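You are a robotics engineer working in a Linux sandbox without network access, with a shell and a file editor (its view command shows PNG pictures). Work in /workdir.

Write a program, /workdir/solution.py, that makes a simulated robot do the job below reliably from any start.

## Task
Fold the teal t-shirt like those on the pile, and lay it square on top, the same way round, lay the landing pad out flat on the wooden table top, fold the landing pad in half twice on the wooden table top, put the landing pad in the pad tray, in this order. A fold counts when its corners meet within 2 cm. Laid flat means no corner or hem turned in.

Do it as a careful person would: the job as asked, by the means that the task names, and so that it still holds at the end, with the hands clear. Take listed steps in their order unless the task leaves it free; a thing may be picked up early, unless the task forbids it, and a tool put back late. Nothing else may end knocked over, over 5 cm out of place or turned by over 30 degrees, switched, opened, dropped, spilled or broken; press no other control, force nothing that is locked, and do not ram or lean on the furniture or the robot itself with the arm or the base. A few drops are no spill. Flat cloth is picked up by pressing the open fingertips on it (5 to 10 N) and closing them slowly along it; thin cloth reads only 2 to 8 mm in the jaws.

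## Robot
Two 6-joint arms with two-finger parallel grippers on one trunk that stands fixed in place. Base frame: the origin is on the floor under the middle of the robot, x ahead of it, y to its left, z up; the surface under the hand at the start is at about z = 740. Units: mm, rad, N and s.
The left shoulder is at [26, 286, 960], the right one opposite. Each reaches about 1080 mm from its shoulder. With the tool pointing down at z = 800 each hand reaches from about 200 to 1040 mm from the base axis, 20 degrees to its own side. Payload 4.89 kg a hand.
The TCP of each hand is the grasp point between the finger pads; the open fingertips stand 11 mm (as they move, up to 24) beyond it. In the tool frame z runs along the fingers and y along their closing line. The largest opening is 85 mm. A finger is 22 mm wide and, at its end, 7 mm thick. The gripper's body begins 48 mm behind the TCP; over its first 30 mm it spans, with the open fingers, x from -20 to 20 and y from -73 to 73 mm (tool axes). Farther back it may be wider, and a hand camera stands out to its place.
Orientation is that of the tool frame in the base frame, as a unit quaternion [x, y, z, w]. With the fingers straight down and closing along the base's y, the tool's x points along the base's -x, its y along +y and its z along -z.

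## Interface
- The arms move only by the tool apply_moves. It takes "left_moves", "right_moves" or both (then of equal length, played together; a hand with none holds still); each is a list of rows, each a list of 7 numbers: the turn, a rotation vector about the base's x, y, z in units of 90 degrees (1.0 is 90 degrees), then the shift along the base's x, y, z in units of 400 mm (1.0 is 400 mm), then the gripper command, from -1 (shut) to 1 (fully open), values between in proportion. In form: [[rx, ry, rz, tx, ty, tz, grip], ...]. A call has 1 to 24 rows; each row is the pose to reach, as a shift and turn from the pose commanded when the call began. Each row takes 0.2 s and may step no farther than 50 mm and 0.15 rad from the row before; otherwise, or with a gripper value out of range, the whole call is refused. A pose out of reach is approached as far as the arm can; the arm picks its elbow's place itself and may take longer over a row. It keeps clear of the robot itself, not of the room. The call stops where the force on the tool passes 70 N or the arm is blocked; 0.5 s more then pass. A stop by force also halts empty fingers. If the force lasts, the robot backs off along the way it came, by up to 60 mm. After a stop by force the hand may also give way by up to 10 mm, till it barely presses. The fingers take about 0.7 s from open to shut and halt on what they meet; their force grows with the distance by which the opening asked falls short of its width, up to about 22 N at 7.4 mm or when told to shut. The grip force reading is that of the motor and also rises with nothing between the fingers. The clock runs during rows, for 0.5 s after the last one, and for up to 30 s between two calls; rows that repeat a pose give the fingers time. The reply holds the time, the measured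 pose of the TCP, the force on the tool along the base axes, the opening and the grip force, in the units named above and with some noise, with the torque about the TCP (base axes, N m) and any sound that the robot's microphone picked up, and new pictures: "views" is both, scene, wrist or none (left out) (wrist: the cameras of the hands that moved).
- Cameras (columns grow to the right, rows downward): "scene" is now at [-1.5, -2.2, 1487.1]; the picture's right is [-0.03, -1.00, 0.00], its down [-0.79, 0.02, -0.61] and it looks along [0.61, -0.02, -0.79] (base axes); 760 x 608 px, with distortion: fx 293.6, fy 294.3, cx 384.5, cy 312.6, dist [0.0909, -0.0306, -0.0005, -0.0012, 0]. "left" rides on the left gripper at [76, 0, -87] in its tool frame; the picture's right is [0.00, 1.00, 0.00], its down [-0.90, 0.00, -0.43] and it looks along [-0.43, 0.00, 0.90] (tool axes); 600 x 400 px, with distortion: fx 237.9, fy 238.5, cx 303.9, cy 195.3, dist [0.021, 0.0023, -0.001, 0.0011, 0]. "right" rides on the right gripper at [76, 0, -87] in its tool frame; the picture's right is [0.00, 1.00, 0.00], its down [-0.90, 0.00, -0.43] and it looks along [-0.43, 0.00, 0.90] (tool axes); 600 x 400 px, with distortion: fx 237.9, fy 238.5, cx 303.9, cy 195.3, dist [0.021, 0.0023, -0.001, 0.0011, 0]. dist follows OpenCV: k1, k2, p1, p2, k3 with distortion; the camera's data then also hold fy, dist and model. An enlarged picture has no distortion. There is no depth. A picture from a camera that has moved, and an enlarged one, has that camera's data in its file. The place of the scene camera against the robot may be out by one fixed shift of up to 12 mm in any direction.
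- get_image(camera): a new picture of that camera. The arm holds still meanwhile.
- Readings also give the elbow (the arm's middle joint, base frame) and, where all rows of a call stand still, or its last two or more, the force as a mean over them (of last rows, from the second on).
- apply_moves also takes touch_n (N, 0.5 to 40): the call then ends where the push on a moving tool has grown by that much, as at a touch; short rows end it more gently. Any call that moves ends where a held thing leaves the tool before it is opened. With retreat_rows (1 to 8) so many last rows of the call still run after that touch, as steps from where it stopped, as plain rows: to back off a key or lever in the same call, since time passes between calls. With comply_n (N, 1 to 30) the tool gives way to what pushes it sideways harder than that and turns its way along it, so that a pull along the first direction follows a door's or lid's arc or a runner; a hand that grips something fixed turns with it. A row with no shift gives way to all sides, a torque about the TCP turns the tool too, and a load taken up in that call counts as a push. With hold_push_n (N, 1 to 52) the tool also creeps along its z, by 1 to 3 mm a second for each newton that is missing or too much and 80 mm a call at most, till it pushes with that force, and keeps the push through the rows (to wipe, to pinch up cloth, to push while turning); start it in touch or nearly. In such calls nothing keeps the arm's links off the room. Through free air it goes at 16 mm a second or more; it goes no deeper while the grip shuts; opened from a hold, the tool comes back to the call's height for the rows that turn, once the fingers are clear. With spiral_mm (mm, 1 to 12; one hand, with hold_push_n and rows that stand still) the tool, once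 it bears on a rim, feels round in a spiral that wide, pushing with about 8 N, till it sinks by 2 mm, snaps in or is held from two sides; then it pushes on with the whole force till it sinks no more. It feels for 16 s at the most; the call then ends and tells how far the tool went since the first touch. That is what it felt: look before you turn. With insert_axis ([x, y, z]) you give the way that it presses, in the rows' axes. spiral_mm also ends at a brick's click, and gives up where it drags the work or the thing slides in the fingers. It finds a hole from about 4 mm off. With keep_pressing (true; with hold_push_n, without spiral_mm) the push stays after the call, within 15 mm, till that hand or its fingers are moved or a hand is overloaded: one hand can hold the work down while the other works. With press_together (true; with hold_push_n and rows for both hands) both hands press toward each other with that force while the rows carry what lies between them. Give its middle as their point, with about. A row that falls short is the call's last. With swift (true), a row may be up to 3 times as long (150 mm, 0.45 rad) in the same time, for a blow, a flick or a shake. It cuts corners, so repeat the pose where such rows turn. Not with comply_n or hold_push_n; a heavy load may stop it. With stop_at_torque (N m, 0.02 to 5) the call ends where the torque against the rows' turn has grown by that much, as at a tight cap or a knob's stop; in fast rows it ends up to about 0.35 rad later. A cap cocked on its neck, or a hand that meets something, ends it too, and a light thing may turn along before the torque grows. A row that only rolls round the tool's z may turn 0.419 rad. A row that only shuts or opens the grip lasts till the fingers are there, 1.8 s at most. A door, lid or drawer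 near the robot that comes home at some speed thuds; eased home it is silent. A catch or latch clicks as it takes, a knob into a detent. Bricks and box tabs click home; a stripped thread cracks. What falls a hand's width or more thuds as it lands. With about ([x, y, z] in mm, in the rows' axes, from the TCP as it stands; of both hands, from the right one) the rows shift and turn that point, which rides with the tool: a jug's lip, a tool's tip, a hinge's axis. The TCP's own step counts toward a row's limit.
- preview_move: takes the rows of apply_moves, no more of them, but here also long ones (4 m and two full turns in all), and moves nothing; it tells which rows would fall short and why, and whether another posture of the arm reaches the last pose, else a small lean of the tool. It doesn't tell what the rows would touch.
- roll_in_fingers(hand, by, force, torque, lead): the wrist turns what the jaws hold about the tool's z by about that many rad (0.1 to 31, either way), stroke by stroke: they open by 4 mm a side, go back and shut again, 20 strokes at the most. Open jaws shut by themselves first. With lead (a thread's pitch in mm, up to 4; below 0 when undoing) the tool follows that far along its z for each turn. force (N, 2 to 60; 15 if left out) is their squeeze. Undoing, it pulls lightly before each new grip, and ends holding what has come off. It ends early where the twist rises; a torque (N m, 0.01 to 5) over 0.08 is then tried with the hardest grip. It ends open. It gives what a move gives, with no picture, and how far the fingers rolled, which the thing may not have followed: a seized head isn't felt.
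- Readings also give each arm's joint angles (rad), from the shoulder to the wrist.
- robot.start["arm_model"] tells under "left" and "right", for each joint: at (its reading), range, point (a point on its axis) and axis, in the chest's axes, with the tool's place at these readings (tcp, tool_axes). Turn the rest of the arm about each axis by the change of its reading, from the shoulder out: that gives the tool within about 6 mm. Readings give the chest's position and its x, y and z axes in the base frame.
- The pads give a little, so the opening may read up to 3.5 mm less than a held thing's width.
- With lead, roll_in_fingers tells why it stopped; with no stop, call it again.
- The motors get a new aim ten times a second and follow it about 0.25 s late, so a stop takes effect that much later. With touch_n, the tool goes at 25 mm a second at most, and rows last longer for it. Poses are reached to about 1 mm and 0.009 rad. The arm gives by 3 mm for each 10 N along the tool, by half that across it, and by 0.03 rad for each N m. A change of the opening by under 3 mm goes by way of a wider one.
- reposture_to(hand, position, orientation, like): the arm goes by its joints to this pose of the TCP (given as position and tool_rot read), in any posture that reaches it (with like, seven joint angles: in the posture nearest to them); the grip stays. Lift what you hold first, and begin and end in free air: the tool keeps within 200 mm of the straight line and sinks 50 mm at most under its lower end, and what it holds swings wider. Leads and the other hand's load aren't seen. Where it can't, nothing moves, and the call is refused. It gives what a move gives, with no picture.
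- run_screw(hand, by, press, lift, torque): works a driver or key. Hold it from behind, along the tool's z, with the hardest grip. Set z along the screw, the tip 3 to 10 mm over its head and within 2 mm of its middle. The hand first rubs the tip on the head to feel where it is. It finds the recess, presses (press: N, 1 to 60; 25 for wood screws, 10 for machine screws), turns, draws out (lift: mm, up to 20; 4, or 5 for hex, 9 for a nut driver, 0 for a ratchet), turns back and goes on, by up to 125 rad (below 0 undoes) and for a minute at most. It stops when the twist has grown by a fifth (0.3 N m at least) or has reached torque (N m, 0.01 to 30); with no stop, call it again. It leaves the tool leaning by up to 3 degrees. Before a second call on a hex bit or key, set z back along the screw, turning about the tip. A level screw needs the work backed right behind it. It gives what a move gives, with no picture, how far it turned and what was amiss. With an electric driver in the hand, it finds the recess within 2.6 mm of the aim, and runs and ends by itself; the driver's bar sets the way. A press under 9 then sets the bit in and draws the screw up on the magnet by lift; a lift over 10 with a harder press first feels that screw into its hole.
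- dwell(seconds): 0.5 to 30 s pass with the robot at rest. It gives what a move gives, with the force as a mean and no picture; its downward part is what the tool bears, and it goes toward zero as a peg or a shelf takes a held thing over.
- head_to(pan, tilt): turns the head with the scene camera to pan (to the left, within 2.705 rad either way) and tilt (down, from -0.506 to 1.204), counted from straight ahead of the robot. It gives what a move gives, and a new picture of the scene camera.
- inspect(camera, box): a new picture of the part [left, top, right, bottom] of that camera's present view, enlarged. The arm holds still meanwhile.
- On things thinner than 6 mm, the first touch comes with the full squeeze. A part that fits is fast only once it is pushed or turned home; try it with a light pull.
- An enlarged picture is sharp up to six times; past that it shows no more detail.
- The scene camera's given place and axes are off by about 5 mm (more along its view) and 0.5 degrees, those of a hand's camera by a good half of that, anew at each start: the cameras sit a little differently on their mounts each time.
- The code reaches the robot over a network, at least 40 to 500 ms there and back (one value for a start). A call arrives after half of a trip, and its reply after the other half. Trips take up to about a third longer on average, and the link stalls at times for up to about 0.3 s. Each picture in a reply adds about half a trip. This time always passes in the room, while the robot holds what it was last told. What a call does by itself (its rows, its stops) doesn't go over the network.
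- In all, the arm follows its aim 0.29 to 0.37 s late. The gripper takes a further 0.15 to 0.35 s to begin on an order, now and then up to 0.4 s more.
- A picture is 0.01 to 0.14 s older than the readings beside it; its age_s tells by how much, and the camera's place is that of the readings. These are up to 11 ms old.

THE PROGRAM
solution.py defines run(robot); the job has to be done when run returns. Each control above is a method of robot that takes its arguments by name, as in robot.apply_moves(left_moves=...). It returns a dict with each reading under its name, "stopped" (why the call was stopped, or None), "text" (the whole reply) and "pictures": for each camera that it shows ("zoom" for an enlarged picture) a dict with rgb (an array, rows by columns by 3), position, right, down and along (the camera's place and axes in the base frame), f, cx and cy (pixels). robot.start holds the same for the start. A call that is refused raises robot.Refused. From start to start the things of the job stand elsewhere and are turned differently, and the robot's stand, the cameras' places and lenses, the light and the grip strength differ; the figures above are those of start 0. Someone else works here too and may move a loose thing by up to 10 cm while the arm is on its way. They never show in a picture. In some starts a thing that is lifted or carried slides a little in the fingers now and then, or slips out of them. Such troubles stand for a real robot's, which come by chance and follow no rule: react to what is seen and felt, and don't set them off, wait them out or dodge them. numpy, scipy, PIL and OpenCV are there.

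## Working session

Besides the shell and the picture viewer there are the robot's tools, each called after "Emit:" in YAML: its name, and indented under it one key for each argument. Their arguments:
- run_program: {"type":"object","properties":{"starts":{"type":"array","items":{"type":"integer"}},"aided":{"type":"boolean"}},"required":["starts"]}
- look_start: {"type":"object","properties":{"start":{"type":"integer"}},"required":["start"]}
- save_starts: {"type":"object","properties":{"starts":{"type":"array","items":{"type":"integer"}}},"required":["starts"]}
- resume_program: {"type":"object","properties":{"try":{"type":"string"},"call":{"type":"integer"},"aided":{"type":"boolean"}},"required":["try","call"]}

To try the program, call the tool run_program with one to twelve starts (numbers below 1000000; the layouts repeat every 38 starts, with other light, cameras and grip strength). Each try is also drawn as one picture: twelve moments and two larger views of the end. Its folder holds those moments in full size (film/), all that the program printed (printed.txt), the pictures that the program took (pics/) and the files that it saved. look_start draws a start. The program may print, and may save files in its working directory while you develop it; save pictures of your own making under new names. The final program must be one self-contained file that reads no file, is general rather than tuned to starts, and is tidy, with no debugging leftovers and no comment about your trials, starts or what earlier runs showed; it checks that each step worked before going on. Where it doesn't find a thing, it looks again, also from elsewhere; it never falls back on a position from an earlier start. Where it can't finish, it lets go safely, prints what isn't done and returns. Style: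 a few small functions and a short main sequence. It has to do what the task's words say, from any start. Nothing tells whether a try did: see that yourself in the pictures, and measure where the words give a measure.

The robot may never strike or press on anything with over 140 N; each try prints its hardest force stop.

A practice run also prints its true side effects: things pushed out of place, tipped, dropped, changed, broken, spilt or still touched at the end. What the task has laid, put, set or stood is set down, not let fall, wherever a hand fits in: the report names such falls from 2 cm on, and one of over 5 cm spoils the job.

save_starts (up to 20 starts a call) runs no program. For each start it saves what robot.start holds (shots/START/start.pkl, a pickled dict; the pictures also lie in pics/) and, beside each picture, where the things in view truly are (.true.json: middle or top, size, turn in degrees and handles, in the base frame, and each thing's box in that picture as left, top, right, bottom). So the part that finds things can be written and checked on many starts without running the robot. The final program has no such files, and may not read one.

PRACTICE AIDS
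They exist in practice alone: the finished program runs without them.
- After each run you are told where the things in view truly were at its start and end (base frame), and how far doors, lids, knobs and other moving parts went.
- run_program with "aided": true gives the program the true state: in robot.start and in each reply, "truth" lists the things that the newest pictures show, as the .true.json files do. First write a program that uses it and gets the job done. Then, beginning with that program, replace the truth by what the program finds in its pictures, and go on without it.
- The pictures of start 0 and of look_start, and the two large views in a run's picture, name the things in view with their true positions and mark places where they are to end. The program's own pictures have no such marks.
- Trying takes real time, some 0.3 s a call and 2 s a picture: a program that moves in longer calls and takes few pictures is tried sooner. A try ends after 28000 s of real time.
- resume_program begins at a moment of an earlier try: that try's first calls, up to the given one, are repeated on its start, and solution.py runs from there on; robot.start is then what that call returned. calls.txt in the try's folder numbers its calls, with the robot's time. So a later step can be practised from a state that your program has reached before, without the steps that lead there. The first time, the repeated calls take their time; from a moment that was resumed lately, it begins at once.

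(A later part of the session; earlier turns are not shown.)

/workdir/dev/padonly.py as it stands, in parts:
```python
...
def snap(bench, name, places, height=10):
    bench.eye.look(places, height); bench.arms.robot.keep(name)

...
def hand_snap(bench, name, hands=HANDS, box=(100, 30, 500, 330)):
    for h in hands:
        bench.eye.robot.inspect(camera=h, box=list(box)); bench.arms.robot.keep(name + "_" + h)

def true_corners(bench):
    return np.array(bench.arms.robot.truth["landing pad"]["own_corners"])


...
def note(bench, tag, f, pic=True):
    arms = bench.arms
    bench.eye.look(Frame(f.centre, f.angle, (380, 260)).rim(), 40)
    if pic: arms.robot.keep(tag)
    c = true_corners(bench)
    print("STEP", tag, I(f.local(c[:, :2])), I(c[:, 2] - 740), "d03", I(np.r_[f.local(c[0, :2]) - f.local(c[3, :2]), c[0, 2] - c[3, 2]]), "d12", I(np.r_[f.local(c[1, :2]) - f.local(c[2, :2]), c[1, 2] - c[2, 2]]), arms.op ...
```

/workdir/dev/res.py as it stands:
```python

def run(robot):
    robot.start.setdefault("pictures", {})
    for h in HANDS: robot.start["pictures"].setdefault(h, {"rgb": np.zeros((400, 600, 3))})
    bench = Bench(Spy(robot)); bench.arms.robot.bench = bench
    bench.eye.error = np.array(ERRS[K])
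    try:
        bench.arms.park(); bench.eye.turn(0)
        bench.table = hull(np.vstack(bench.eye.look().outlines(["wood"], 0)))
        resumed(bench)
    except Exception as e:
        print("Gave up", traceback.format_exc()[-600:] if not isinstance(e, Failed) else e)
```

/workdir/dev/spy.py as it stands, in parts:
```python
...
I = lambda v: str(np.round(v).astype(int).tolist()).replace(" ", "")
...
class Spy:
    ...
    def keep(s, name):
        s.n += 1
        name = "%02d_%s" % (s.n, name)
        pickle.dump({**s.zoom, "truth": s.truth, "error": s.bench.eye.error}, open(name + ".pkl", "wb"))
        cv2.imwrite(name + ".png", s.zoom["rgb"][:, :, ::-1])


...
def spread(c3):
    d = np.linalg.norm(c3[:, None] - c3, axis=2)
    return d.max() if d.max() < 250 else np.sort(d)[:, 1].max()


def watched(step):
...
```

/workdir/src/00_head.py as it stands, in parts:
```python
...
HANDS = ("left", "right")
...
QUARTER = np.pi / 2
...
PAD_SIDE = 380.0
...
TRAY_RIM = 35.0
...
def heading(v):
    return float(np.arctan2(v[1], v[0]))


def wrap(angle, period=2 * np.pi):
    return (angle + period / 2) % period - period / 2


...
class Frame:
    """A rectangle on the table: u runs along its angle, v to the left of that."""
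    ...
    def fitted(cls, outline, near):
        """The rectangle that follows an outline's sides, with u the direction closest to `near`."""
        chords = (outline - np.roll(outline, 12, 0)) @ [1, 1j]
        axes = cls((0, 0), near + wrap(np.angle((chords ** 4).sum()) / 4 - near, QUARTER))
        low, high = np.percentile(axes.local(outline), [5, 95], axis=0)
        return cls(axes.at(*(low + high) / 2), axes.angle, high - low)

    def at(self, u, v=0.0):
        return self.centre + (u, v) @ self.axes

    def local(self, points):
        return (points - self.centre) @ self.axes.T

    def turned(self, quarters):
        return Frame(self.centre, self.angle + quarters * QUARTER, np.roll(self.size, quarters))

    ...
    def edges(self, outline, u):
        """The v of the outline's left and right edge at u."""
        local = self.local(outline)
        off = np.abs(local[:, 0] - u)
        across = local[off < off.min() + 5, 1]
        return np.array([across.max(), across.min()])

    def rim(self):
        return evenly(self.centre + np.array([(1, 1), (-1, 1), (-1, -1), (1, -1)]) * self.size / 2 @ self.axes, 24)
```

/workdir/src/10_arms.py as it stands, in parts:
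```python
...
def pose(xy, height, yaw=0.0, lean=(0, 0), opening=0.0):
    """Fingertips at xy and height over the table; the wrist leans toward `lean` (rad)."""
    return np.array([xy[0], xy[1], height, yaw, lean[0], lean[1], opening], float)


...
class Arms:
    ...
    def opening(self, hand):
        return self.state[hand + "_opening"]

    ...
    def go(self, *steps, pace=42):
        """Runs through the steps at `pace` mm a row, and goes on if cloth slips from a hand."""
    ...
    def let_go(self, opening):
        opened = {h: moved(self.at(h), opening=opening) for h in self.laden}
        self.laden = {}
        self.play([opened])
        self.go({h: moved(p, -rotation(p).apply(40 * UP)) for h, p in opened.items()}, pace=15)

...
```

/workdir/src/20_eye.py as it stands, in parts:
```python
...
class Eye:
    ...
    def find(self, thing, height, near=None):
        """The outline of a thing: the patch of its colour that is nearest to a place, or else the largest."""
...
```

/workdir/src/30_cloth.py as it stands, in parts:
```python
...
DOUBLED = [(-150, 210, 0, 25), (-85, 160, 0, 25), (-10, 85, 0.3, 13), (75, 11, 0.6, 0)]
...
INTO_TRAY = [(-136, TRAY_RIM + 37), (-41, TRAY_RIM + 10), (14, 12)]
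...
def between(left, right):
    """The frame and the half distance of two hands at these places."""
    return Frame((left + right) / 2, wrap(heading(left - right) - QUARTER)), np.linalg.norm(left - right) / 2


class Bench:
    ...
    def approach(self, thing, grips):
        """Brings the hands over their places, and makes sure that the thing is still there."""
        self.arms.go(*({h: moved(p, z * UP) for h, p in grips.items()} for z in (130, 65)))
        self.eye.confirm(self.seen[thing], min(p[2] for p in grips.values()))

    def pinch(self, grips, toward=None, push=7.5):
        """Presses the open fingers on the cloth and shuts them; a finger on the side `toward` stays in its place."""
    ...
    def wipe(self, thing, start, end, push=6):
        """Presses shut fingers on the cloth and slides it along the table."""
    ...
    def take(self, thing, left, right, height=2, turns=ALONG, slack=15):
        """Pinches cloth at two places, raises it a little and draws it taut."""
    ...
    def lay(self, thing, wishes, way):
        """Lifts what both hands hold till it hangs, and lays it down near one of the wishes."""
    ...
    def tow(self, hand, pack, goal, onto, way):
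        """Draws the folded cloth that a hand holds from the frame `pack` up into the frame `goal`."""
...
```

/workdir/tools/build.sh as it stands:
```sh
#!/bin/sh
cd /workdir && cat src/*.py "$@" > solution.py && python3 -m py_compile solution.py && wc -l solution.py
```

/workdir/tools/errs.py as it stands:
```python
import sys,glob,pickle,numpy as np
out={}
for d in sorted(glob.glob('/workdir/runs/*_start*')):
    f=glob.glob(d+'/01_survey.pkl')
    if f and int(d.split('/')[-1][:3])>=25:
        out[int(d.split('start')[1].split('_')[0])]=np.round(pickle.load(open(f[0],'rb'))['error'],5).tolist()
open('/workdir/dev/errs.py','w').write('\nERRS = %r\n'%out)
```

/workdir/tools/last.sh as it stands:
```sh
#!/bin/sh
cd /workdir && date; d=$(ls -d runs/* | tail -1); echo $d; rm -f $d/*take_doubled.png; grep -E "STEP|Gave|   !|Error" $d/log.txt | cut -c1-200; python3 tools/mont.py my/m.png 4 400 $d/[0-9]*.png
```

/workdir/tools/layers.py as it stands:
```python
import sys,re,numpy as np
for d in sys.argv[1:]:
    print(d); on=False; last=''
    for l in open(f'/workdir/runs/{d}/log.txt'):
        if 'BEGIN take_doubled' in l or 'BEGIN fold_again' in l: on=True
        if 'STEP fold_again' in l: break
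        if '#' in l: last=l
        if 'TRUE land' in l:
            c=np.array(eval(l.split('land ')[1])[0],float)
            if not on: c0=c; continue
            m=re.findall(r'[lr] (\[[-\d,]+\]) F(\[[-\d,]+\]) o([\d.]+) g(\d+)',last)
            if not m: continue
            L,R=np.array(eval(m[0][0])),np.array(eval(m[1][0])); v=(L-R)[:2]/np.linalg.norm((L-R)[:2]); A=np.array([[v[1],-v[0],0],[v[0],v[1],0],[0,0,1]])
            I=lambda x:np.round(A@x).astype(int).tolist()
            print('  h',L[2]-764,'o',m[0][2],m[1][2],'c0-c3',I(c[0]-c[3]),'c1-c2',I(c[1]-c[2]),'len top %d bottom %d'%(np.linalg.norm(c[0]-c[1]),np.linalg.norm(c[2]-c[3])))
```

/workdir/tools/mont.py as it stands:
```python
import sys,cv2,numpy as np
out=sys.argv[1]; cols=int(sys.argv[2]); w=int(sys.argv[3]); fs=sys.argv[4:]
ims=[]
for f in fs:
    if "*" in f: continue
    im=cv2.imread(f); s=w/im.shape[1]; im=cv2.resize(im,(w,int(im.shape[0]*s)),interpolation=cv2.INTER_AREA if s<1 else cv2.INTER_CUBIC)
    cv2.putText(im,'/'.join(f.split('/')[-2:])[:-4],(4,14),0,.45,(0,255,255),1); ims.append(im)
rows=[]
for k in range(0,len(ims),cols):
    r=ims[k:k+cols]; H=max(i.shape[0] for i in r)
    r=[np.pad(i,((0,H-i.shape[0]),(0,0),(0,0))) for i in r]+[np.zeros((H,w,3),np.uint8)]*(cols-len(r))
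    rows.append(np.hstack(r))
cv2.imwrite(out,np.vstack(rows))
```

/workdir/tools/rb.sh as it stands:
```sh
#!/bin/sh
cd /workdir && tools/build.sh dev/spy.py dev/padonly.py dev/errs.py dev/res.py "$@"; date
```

Emit:
resume_program:
  try: "048_start80"
  call: 53
  aided: true

```text
start 80: the program ran to its end; ended at 155 s after 36 calls; force stops 0; side effects: none; picture: runs/049_start80/film.png
truly, at the start (base frame, mm): teal t-shirt middle [606.0, -300.0, 742.0], its own corners (two of the hem, then the upper outer ends) [[375.0, -133.0, 742.0], [375.0, -466.0, 742.0], [721.0, -552.0, 743.0], [721.0, -47.0, 742.0]], the middle of its top edge [809.0, -300.0, 742.0], 100% lying open; landing pad middle [531.0, 105.0, 741.0], its own corners [[324.0, 289.0, 741.0], [350.0, -92.0, 741.0], [727.0, -72.0, 746.0], [702.0, 308.0, 741.0]], 100% lying open; wooden table top top [705.0, -300.0, 740.0], turned -90.0 degrees; pad tray top [895.0, 173.0, 744.0], turned -64.0 degrees; pad tray middle [895.0, 173.0, 757.0], turned -64.0 degrees; folded teal t-shirt middle [545.0, -704.0, 771.0], turned -89.0 degrees; folded teal t-shirt middle [555.0, -700.0, 750.0], turned -91.0 degrees
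truly, at the end (base frame, mm): teal t-shirt middle [537.0, -964.0, 770.0], its own corners (two of the hem, then the upper outer ends) [[453.0, -900.0, 742.0], [456.0, -990.0, 742.0], [540.0, -1016.0, 741.0], [537.0, -886.0, 741.0]], the middle of its top edge [556.0, -915.0, 744.0], 19% lying open; landing pad middle [509.0, 11.0, 745.0], its own corners [[429.0, -103.0, 741.0], [414.0, -69.0, 743.0], [421.0, -67.0, 741.0], [422.0, -70.0, 746.0]], 28% lying open; wooden table top top [705.0, -300.0, 740.0], turned -90.0 degrees; pad tray top [895.0, 173.0, 744.0], turned -64.0 degrees; folded teal t-shirt middle [545.0, -704.0, 771.0], turned -89.0 degrees; folded teal t-shirt middle [555.0, -700.0, 750.0], turned -91.0 degrees
```

```bash
cd /workdir && sed -i 's/ python3 tools\/layers.py[^;]*;//' tools/last.sh && tools/last.sh
```

```text
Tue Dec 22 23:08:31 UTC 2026
runs/049_start80
STEP laid [510. 110.] 0.0 175.56574691818506 # 16
STEP 0 [[-204,-90],[178,-97],[177,-89],[-196,-78]] [4,3,1,1] d03 [-8,-12,3] d12 [1,-8,2] 3.1 0.0 T 0.7 top 26.0
STEP a50 [[-204,-88],[178,-97],[177,-89],[-196,-76]] [2,3,1,1] d03 [-8,-12,1] d12 [1,-8,2] 3.1 0.0 T -0.4 top 75.0
STEP a90 [[-122,-147],[178,-97],[177,-89],[-140,-109]] [1,3,1,7] d03 [18,-38,-6] d12 [1,-8,2] 3.1 0.0 T 0.4 top 77.0
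STEP a120 [[0,-177],[178,-97],[177,-89],[-30,-153]] [1,3,1,2] d03 [30,-24,-1] d12 [1,-8,2] 3.1 0.0 T 0.1 top 75.0
STEP a150 [[125,-148],[178,-97],[177,-89],[90,-141]] [1,3,1,3] d03 [35,-7,-2] d12 [1,-8,2] 3.1 0.0 T -0.6 top 76.0
STEP a180 [[213,-81],[179,-96],[177,-89],[180,-87]] [1,3,1,6] d03 [33,6,-5] d12 [2,-7,2] 3.1 0.0 T 0.2 top 40.0
STEP end [[213,-81],[179,-96],[177,-89],[180,-88]] [1,3,1,6] d03 [33,7,-5] d12 [2,-7,2] 0.0 0.0 T 0.0 top 25.0
```

View /workdir/my/m.png

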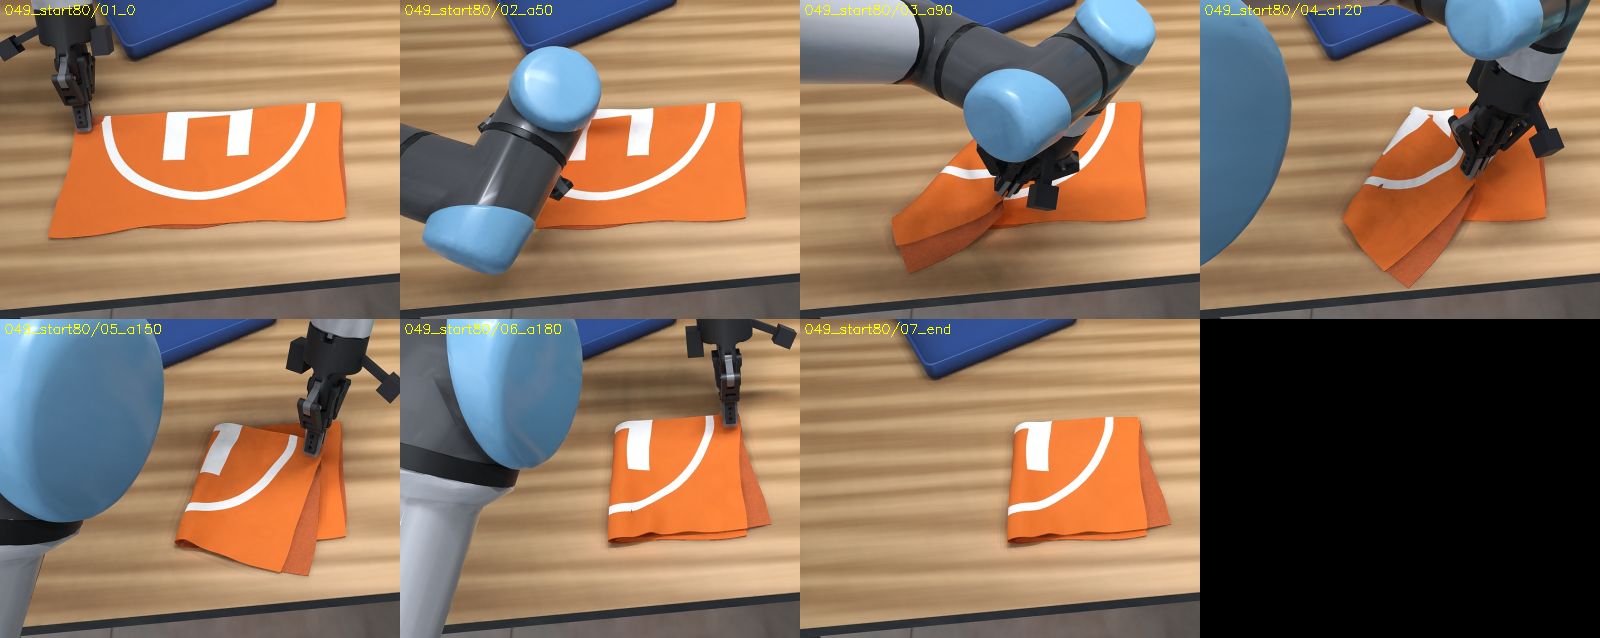

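```bash
cd /workdir
cat > dev/v50.py <<'E'

HIGH, RLEAN, RAD, SNAPS, PACE, DRIFT, END = 60, 0.5, 0, True, 20, 0, (0, 0)
def around(laid, half, a, h, lean):
    """left hand at angle a round the centre"""
    r = np.sqrt(max(half ** 2 - h ** 2, 1)) + RAD * np.sin(a)
    arm = Frame(laid.at(-75 - 15 * np.sin(a) + END[0] * a / np.pi, END[1] * a / np.pi), laid.angle + QUARTER - a)
    return {"left": pose(arm.at(r), h, arm.angle, -lean * arm.axes[1])}

def roll_over(bench, flat):
    arms = bench.arms
    bench.find("tray", TRAY_RIM - 10)
    outline = bench.find("pad", 2)
    flat = Frame.fitted(outline, 0)
    left, right = flat.edges(outline, 0)
    bench.take("pad", flat.at(-5, left - 17), flat.at(1, right + 17), turns=(QUARTER, QUARTER))
    laid = bench.lay("pad", [Frame((560, 0), -0.5, (PAD_SIDE / 2, PAD_SIDE))], np.multiply(DOUBLED, (-1, 1, -1, DRIFT)))
    half = between(*(arms.at(h)[:2] for h in HANDS))[1]
    print("STEP laid", laid.centre, laid.angle, half, "#", arms.robot.calls)
    return sweep(bench, laid, half)

def sweep(bench, laid, half):
    arms = bench.arms
    view = Frame(laid.centre, laid.angle - QUARTER)
    arms.laden = {"right": 0}; arms.let_go(26)
    arms.go({"right": pose(arms.at("right"), 150, arms.at("right")[3])}, {"right": pose((560, -680), 300)})
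    note(bench, "0", view)
    A = np.radians(np.arange(10, 181, 10))
    rows = [around(laid, half, a, np.interp(np.degrees(a), (0, 20, 150, 180), (11, HIGH, HIGH, 24)), np.interp(np.degrees(a), (0, 30), (-0.6, RLEAN))) for a in A]
    for i, j in ((0, 9), (9, 18)) if SNAPS else ((0, 18),):
        arms.go(*rows[i:j], pace=PACE)
        if SNAPS: note(bench, "a%d" % (10 * j), view)
    arms.laden = {"left": 0}; arms.let_go(26)
    bench.find("pad", 10); note(bench, "end", view)
    print("STEP spread %.0f" % spread(true_corners(bench)), "#", arms.robot.calls)
    return Frame.fitted(bench.seen["pad"], laid.angle + QUARTER)

def resumed(bench): roll_over(bench, None)
E
tools/rb.sh dev/v50.py
```

```text
1113 solution.py
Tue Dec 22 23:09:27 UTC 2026
```

Emit:
resume_program:
  try: "048_start80"
  call: 53
  aided: true

```text
start 80: the program ran to its end; ended at 150 s after 30 calls; force stops 0; side effects: none; picture: runs/050_start80/film.png
truly, at the start (base frame, mm): teal t-shirt middle [606.0, -300.0, 742.0], its own corners (two of the hem, then the upper outer ends) [[375.0, -133.0, 742.0], [375.0, -466.0, 742.0], [721.0, -552.0, 743.0], [721.0, -47.0, 742.0]], the middle of its top edge [809.0, -300.0, 742.0], 100% lying open; landing pad middle [531.0, 105.0, 741.0], its own corners [[324.0, 289.0, 741.0], [350.0, -92.0, 741.0], [727.0, -72.0, 746.0], [702.0, 308.0, 741.0]], 100% lying open; wooden table top top [705.0, -300.0, 740.0], turned -90.0 degrees; pad tray top [895.0, 173.0, 744.0], turned -64.0 degrees; pad tray middle [895.0, 173.0, 757.0], turned -64.0 degrees; folded teal t-shirt middle [545.0, -704.0, 771.0], turned -89.0 degrees; folded teal t-shirt middle [555.0, -700.0, 750.0], turned -91.0 degrees
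truly, at the end (base frame, mm): teal t-shirt middle [537.0, -964.0, 770.0], its own corners (two of the hem, then the upper outer ends) [[453.0, -900.0, 742.0], [456.0, -990.0, 742.0], [540.0, -1016.0, 741.0], [537.0, -886.0, 741.0]], the middle of its top edge [556.0, -915.0, 744.0], 19% lying open; landing pad middle [485.0, -89.0, 745.0], its own corners [[514.0, -219.0, 744.0], [524.0, -200.0, 741.0], [514.0, -208.0, 742.0], [526.0, -202.0, 744.0]], 27% lying open; wooden table top top [705.0, -300.0, 740.0], turned -90.0 degrees; pad tray top [895.0, 173.0, 744.0], turned -64.0 degrees; folded teal t-shirt middle [545.0, -704.0, 771.0], turned -89.0 degrees; folded teal t-shirt middle [555.0, -700.0, 750.0], turned -91.0 degrees
```

```bash
cd /workdir && tools/last.sh
```

```text
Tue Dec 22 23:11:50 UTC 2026
runs/050_start80
STEP laid [530.   0.] -0.5 176.19348968096037 # 16
STEP 0 [[-202,91],[178,91],[187,88],[-187,95]] [1,1,2,3] d03 [-15,-4,-2] d12 [-9,3,-1] 2.7 0.0 T 0.4 top 26.0
STEP a90 [[-137,137],[178,91],[187,89],[-137,121]] [6,1,2,10] d03 [-1,16,-4] d12 [-9,3,-1] 2.7 0.0 T -0.0 top 74.0
STEP a180 [[201,91],[178,91],[190,86],[179,93]] [5,1,2,4] d03 [22,-2,1] d12 [-12,5,-1] 2.7 0.0 T -0.3 top 43.0
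STEP end [[200,91],[178,91],[190,86],[179,93]] [4,1,2,4] d03 [21,-2,0] d12 [-12,5,-1] 0.1 0.0 T 0.1 top 42.0
STEP spread 22 # 30
```

View /workdir/my/m.png

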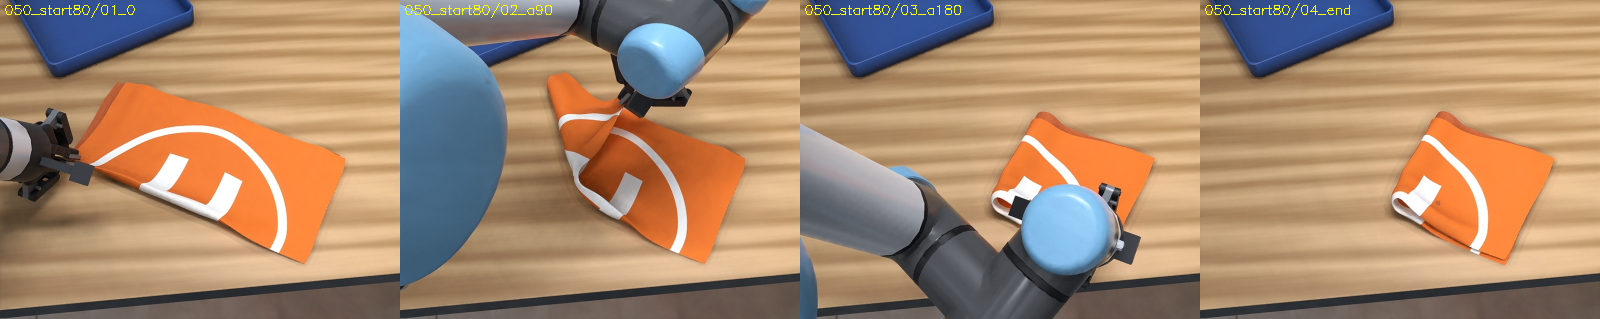

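```bash
cd /workdir && cat > dev/v51.py <<'E'

IN, WIDE, TLEAN, TPUSH, TV, SNAP = 36, 52, 0.0, 7.5, 0, True
def rel(bench, f, tag):
    c = true_corners(bench); l = f.local(c[:, :2]); print("STEP", tag, "rel c1: c2,c3,c0", I(l[[2, 3, 0]] - l[1]), I(c[[1, 2, 3, 0], 2] - 740), "max %.0f" % spread(c), "o", bench.arms.opening("left"), "#", bench.arms.robot.calls)

def slide_up(bench, pack):
    tray = Frame.fitted(bench.find("tray", TRAY_RIM - 10), heading(bench.seen["tray"].mean(0) - pack.at(-200)))
    pack = Frame.fitted(bench.find("pad", 10), pack.angle); rel(bench, pack, "before")
    bench.wipe("pad", *({"left": pose(f.at(20), 8, f.angle - QUARTER, opening=85)} for f in (pack, Frame(tray.at(-290), tray.angle))), 3)
    pack = Frame.fitted(bench.find("pad", 10), tray.angle); rel(bench, pack, "slid"); bench.arms.robot.keep("slid")
    return pack

def put_in_tray(bench, pack):
    outline = bench.find("pad", 10)
    pack = Frame.fitted(outline, pack.angle)
    tray = Frame.fitted(bench.find("tray", TRAY_RIM - 10), heading(bench.seen["tray"].mean(0) - pack.at(-200)))
    fold = pack.turned(-1).edges(outline, -TV)[0]
    grip = {"left": pose(pack.at(fold - IN + WIDE / 2, TV), 8, wrap(pack.angle + QUARTER - 0.3, np.pi) + 0.3, TLEAN * pack.axes[0], WIDE)}
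    bench.approach("pad", grip); rel(bench, pack, "before")
    if SNAP: bench.arms.go(grip); hand_snap(bench, "open", ["left"], (150, 70, 450, 295))
    bench.pinch(grip, pack.centre, TPUSH); rel(bench, pack, "pinched")
    if SNAP: hand_snap(bench, "pinched", ["left"], (150, 70, 450, 295))
    conf = bench.eye.confirm
    def confirm(*a):
        if SNAP: snap(bench, "lifted", Frame(pack.centre, 0, (300, 300)).rim())
        rel(bench, tray, "lifted")
    bench.eye.confirm = confirm
    bench.tow("left", pack, Frame(tray.at(0, 0), tray.angle), "tray", INTO_TRAY)
    bench.eye.confirm = conf
    bench.find("pad", 14); rel(bench, tray, "towed")
    return tray
put_in_tray = watched(put_in_tray)

def resumed(bench):
    put_in_tray(bench, slide_up(bench, Frame.fitted(bench.find("pad", 10), 1.07)))
E
tools/rb.sh dev/v51.py; tail -3 runs/050_start80/calls.txt
```

```text
1111 solution.py
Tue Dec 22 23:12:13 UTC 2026
81 149.0 s inspect
82 149.4 s inspect
83 149.8 s inspect
```

Emit:
resume_program:
  try: "050_start80"
  call: 83
  aided: true

```text
start 80: the program ran to its end; ended at 200 s after 36 calls; force stops 0; side effects: none; picture: runs/051_start80/film.png
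truly, at the start (base frame, mm): teal t-shirt middle [606.0, -300.0, 742.0], its own corners (two of the hem, then the upper outer ends) [[375.0, -133.0, 742.0], [375.0, -466.0, 742.0], [721.0, -552.0, 743.0], [721.0, -47.0, 742.0]], the middle of its top edge [809.0, -300.0, 742.0], 100% lying open; landing pad middle [531.0, 105.0, 741.0], its own corners [[324.0, 289.0, 741.0], [350.0, -92.0, 741.0], [727.0, -72.0, 746.0], [702.0, 308.0, 741.0]], 100% lying open; wooden table top top [705.0, -300.0, 740.0], turned -90.0 degrees; pad tray top [895.0, 173.0, 744.0], turned -64.0 degrees; pad tray middle [895.0, 173.0, 757.0], turned -64.0 degrees; folded teal t-shirt middle [545.0, -704.0, 771.0], turned -89.0 degrees; folded teal t-shirt middle [555.0, -700.0, 750.0], turned -91.0 degrees
truly, at the end (base frame, mm): teal t-shirt middle [537.0, -964.0, 770.0], its own corners (two of the hem, then the upper outer ends) [[453.0, -900.0, 742.0], [456.0, -990.0, 742.0], [540.0, -1016.0, 741.0], [537.0, -886.0, 741.0]], the middle of its top edge [556.0, -915.0, 744.0], 19% lying open; landing pad middle [901.0, 174.0, 749.0], its own corners [[901.0, 42.0, 746.0], [855.0, 57.0, 745.0], [840.0, 57.0, 746.0], [874.0, 60.0, 748.0]], 30% lying open; wooden table top top [705.0, -300.0, 740.0], turned -90.0 degrees; pad tray top [895.0, 173.0, 744.0], turned -64.0 degrees; folded teal t-shirt middle [545.0, -704.0, 771.0], turned -89.0 degrees; folded teal t-shirt middle [555.0, -700.0, 750.0], turned -91.0 degrees
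```

```bash
cd /workdir && tools/last.sh
```

```text
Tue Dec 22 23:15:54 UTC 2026
runs/051_start80
STEP before rel c1: c2,c3,c0 [[-12,4],[-1,-3],[-21,-2]] [1,2,4,4] max 22 o 0.0 # 8
STEP slid rel c1: c2,c3,c0 [[-11,5],[13,-5],[6,-12]] [1,3,3,6] max 27 o 0.2 # 16
STEP before rel c1: c2,c3,c0 [[-11,5],[13,-6],[6,-12]] [1,3,3,6] max 27 o 52.5 # 22
STEP pinched rel c1: c2,c3,c0 [[-12,4],[15,-7],[20,-23]] [1,3,3,3] max 42 o 4.3 # 27
STEP lifted rel c1: c2,c3,c0 [[-13,4],[16,-6],[30,-25]] [1,3,4,1] max 52 o 4.0 # 30
STEP towed rel c1: c2,c3,c0 [[-13,7],[18,-6],[35,-34]] [5,6,8,6] max 63 o 0.2 # 36
STEP put_in_tray t=199 [895,172] 0.45 size [285,267] corners [[25,-25],[-10,8],[-23,15],[8,3]] max 63 top 32 open 0.30 ok
```

View /workdir/my/m.png

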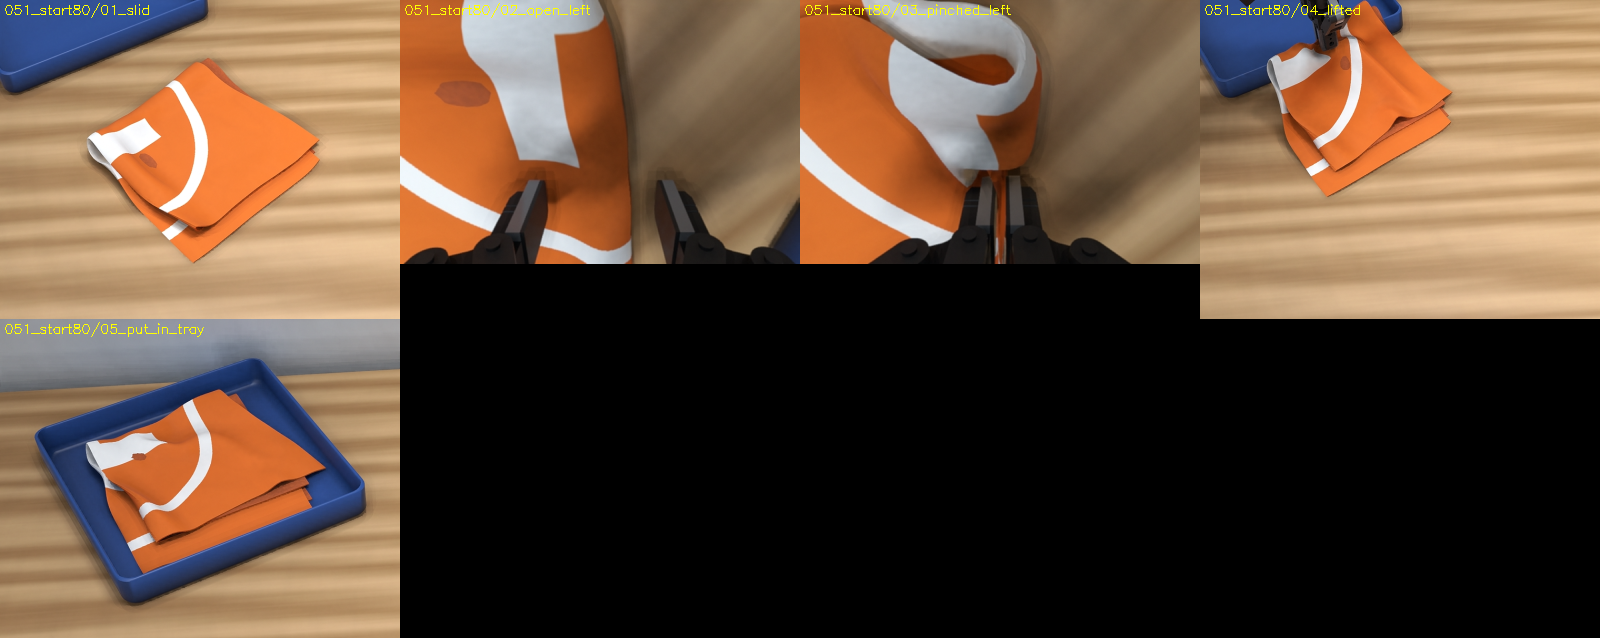

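```bash
cd /workdir && cat > dev/x.py <<'E'

IN, WIDE = 26, 44
def resumed(bench):
    bench.find("tray", 25)
    put_in_tray(bench, Frame.fitted(bench.find("pad", 10), 1.07))
E
tools/rb.sh dev/v51.py dev/x.py
```

```text
1116 solution.py
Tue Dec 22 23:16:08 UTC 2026
```

Emit:
resume_program:
  try: "050_start80"
  call: 83
  aided: true

```text
start 80: the program ran to its end; ended at 185 s after 26 calls; force stops 0; side effects: none; picture: runs/052_start80/film.png
truly, at the start (base frame, mm): teal t-shirt middle [606.0, -300.0, 742.0], its own corners (two of the hem, then the upper outer ends) [[375.0, -133.0, 742.0], [375.0, -466.0, 742.0], [721.0, -552.0, 743.0], [721.0, -47.0, 742.0]], the middle of its top edge [809.0, -300.0, 742.0], 100% lying open; landing pad middle [531.0, 105.0, 741.0], its own corners [[324.0, 289.0, 741.0], [350.0, -92.0, 741.0], [727.0, -72.0, 746.0], [702.0, 308.0, 741.0]], 100% lying open; wooden table top top [705.0, -300.0, 740.0], turned -90.0 degrees; pad tray top [895.0, 173.0, 744.0], turned -64.0 degrees; pad tray middle [895.0, 173.0, 757.0], turned -64.0 degrees; folded teal t-shirt middle [545.0, -704.0, 771.0], turned -89.0 degrees; folded teal t-shirt middle [555.0, -700.0, 750.0], turned -91.0 degrees
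truly, at the end (base frame, mm): teal t-shirt middle [537.0, -964.0, 770.0], its own corners (two of the hem, then the upper outer ends) [[453.0, -900.0, 742.0], [456.0, -990.0, 742.0], [540.0, -1016.0, 741.0], [537.0, -886.0, 741.0]], the middle of its top edge [556.0, -915.0, 744.0], 19% lying open; landing pad middle [901.0, 179.0, 748.0], its own corners [[845.0, 59.0, 750.0], [858.0, 65.0, 745.0], [842.0, 66.0, 746.0], [865.0, 66.0, 747.0]], 27% lying open; wooden table top top [705.0, -300.0, 740.0], turned -90.0 degrees; pad tray top [895.0, 173.0, 744.0], turned -64.0 degrees; folded teal t-shirt middle [545.0, -704.0, 771.0], turned -89.0 degrees; folded teal t-shirt middle [555.0, -700.0, 750.0], turned -91.0 degrees
```

```bash
cd /workdir && tools/last.sh
```

```text
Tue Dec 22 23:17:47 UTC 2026
runs/052_start80
STEP before rel c1: c2,c3,c0 [[-12,4],[-1,-3],[-21,-2]] [1,2,4,4] max 22 o 44.0 # 12
STEP pinched rel c1: c2,c3,c0 [[-11,5],[0,-2],[-21,0]] [1,2,4,4] max 21 o 4.8 # 17
STEP lifted rel c1: c2,c3,c0 [[-12,5],[0,-1],[-21,0]] [1,2,4,5] max 22 o 4.4 # 20
STEP towed rel c1: c2,c3,c0 [[-14,8],[7,-2],[-14,0]] [5,6,7,10] max 23 o 0.0 # 26
STEP put_in_tray t=184 [895,172] 0.45 size [285,267] corners [[-9,-1],[5,-2],[-9,6],[12,-4]] max 23 top 36 open 0.27 ok
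```

View /workdir/my/m.png

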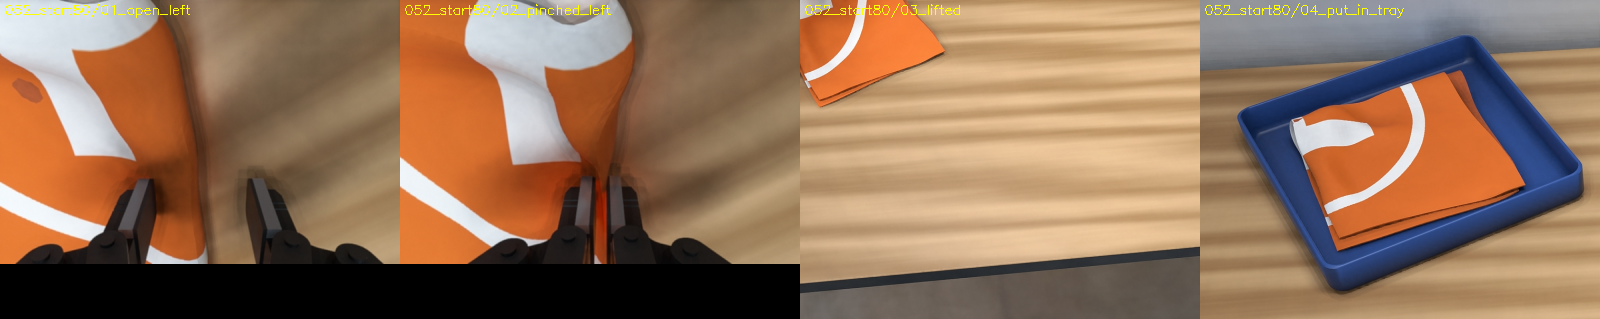

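```bash
cd /workdir
python3 - <<'E'
import pickle,glob,numpy as np
for f in sorted(glob.glob('/workdir/runs/047_start107/0[1-4]*.pkl')):
    t=pickle.load(open(f,'rb'))['truth']; print(f[-16:],t['pad tray'].get('centre'),t['pad tray']['yaw'],t['landing pad']['own_corners'])
E
sed -n 17,45p runs/047_start107/log.txt | cut -c1-170; python3 tools/mont.py my/m.png 3 520 runs/047_start107/pics/03[4-6]_zoom.png runs/047_start107/pics/04[3-5]_zoom.png
```

```text
07/01_survey.pkl [832.0, 359.0, 757.0] 137.0 [[300.0, 479.0, 741.0], [268.0, 117.0, 649.0], [541.0, -6.0, 741.0], [658.0, 357.0, 748.0]]
/02_hang_out.pkl [825.0, 346.0, 757.0] 139.0 [[426.0, 403.0, 741.0], [256.0, 60.0, 737.0], [593.0, -101.0, 741.0], [757.0, 236.0, 746.0]]
/03_hang_out.pkl [817.0, 322.0, 757.0] 131.0 [[494.0, 316.0, 741.0], [306.0, -17.0, 741.0], [634.0, -198.0, 741.0], [805.0, 142.0, 745.0]]
/04_hang_out.pkl [817.0, 322.0, 757.0] 131.0 [[369.0, 159.0, 743.0], [366.0, -219.0, 741.0], [740.0, -219.0, 741.0], [745.0, 151.0, 741.0]]
BEGIN lay_flat #28
       #29 t=39 w=147 l [560,580,1064] F[0,0,0] o0.0 g17 r [560,-678,1066] F[1,0,0] o0.0 g16
BEGIN hang_out #33
       #36 t=46 w=162 l [763,337,836] F[0,1,0] o0.0 g17 r [515,37,832] F[0,0,1] o0.0 g17
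       #38 t=48 w=166 l [762,340,769] F[0,0,0] o0.0 g16 r [519,40,765] F[0,0,1] o0.0 g17
   hold #39 t=52 w=179 l [763,339,768] F[-3,-3,11] o0.0 g11 r [574,-74,765] F[0,8,11] o0.0 g17
    TRUE land [[[426,403,741],[256,61,737],[596,-98,741],[755,254,745]],None,745,1]
       #40 t=53 w=182 l [763,340,814] F[-1,0,0] o0.0 g17 r [573,-78,812] F[0,1,0] o0.0 g17
    TRUE land [[[426,403,741],[256,60,737],[593,-101,741],[757,236,746]],None,746,1]
STEP hang_out t=53 [491,-607] 0.03 size [204,176] sides [371,383,373,375] diag [531,531] turn -0.5 top 6 open 1.00 FAIL the pad's corners were not free
hang_out: the pad's corners were not free
BEGIN hang_out #40
       #41 t=57 w=185 l [560,579,1064] F[0,1,0] o0.0 g17 r [560,-678,1062] F[0,0,0] o0.0 g17
       #44 t=63 w=193 l [773,318,836] F[0,0,-1] o0.0 g16 r [576,-54,832] F[0,0,0] o0.0 g17
       #46 t=64 w=196 l [773,319,770] F[0,-1,0] o0.0 g17 r [574,-52,767] F[1,0,-1] o0.0 g17
   hold #47 t=68 w=207 l [772,318,768] F[-1,-2,10] o0.0 g11 r [613,-174,765] F[2,4,11] o0.0 g17
    TRUE land [[[494,316,741],[305,-17,741],[634,-197,741],[809,144,745]],None,746,1]
       #48 t=70 w=210 l [772,319,812] F[0,0,0] o0.0 g17 r [612,-177,811] F[-1,0,0] o0.0 g17
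    TRUE land [[[494,316,741],[306,-17,741],[634,-198,741],[805,142,745]],None,753,1]
STEP hang_out t=70 [491,-607] 0.03 size [204,176] sides [356,382,375,381] diag [533,524] turn -0.5 top 13 open 1.00 FAIL the pad's corners were not free
hang_out: the pad's corners were not free
BEGIN hang_out #48
       #49 t=74 w=213 l [560,581,1065] F[-1,0,0] o0.0 g17 r [560,-679,1064] F[-1,0,0] o0.0 g18
       #52 t=79 w=219 l [488,273,831] F[0,1,0] o48.4 g0 r [335,8,832] F[0,0,0] o48.3 g0
       #54 t=81 w=222 l [486,271,763] F[0,0,1] o48.4 g0 r [339,10,763] F[0,0,1] o48.3 g0
   hold #55 t=84 w=230 l [474,253,766] F[-6,2,25] o3.5 g3 r [349,28,766] F[1,0,4] o2.7 g8
    TRUE land [[[471,277,741],[328,19,741],[629,-196,741],[805,142,745]],None,760,0.92]
       #56 t=86 w=235 l [475,254,766] F[-16,2,47] o3.5 g2 r [348,28,766] F[0,0,2] o2.7 g8
       #57 t=88 w=240 l [478,253,822] F[0,-1,0] o3.5 g2 r [348,27,822] F[0,0,-1] o2.7 g7
```

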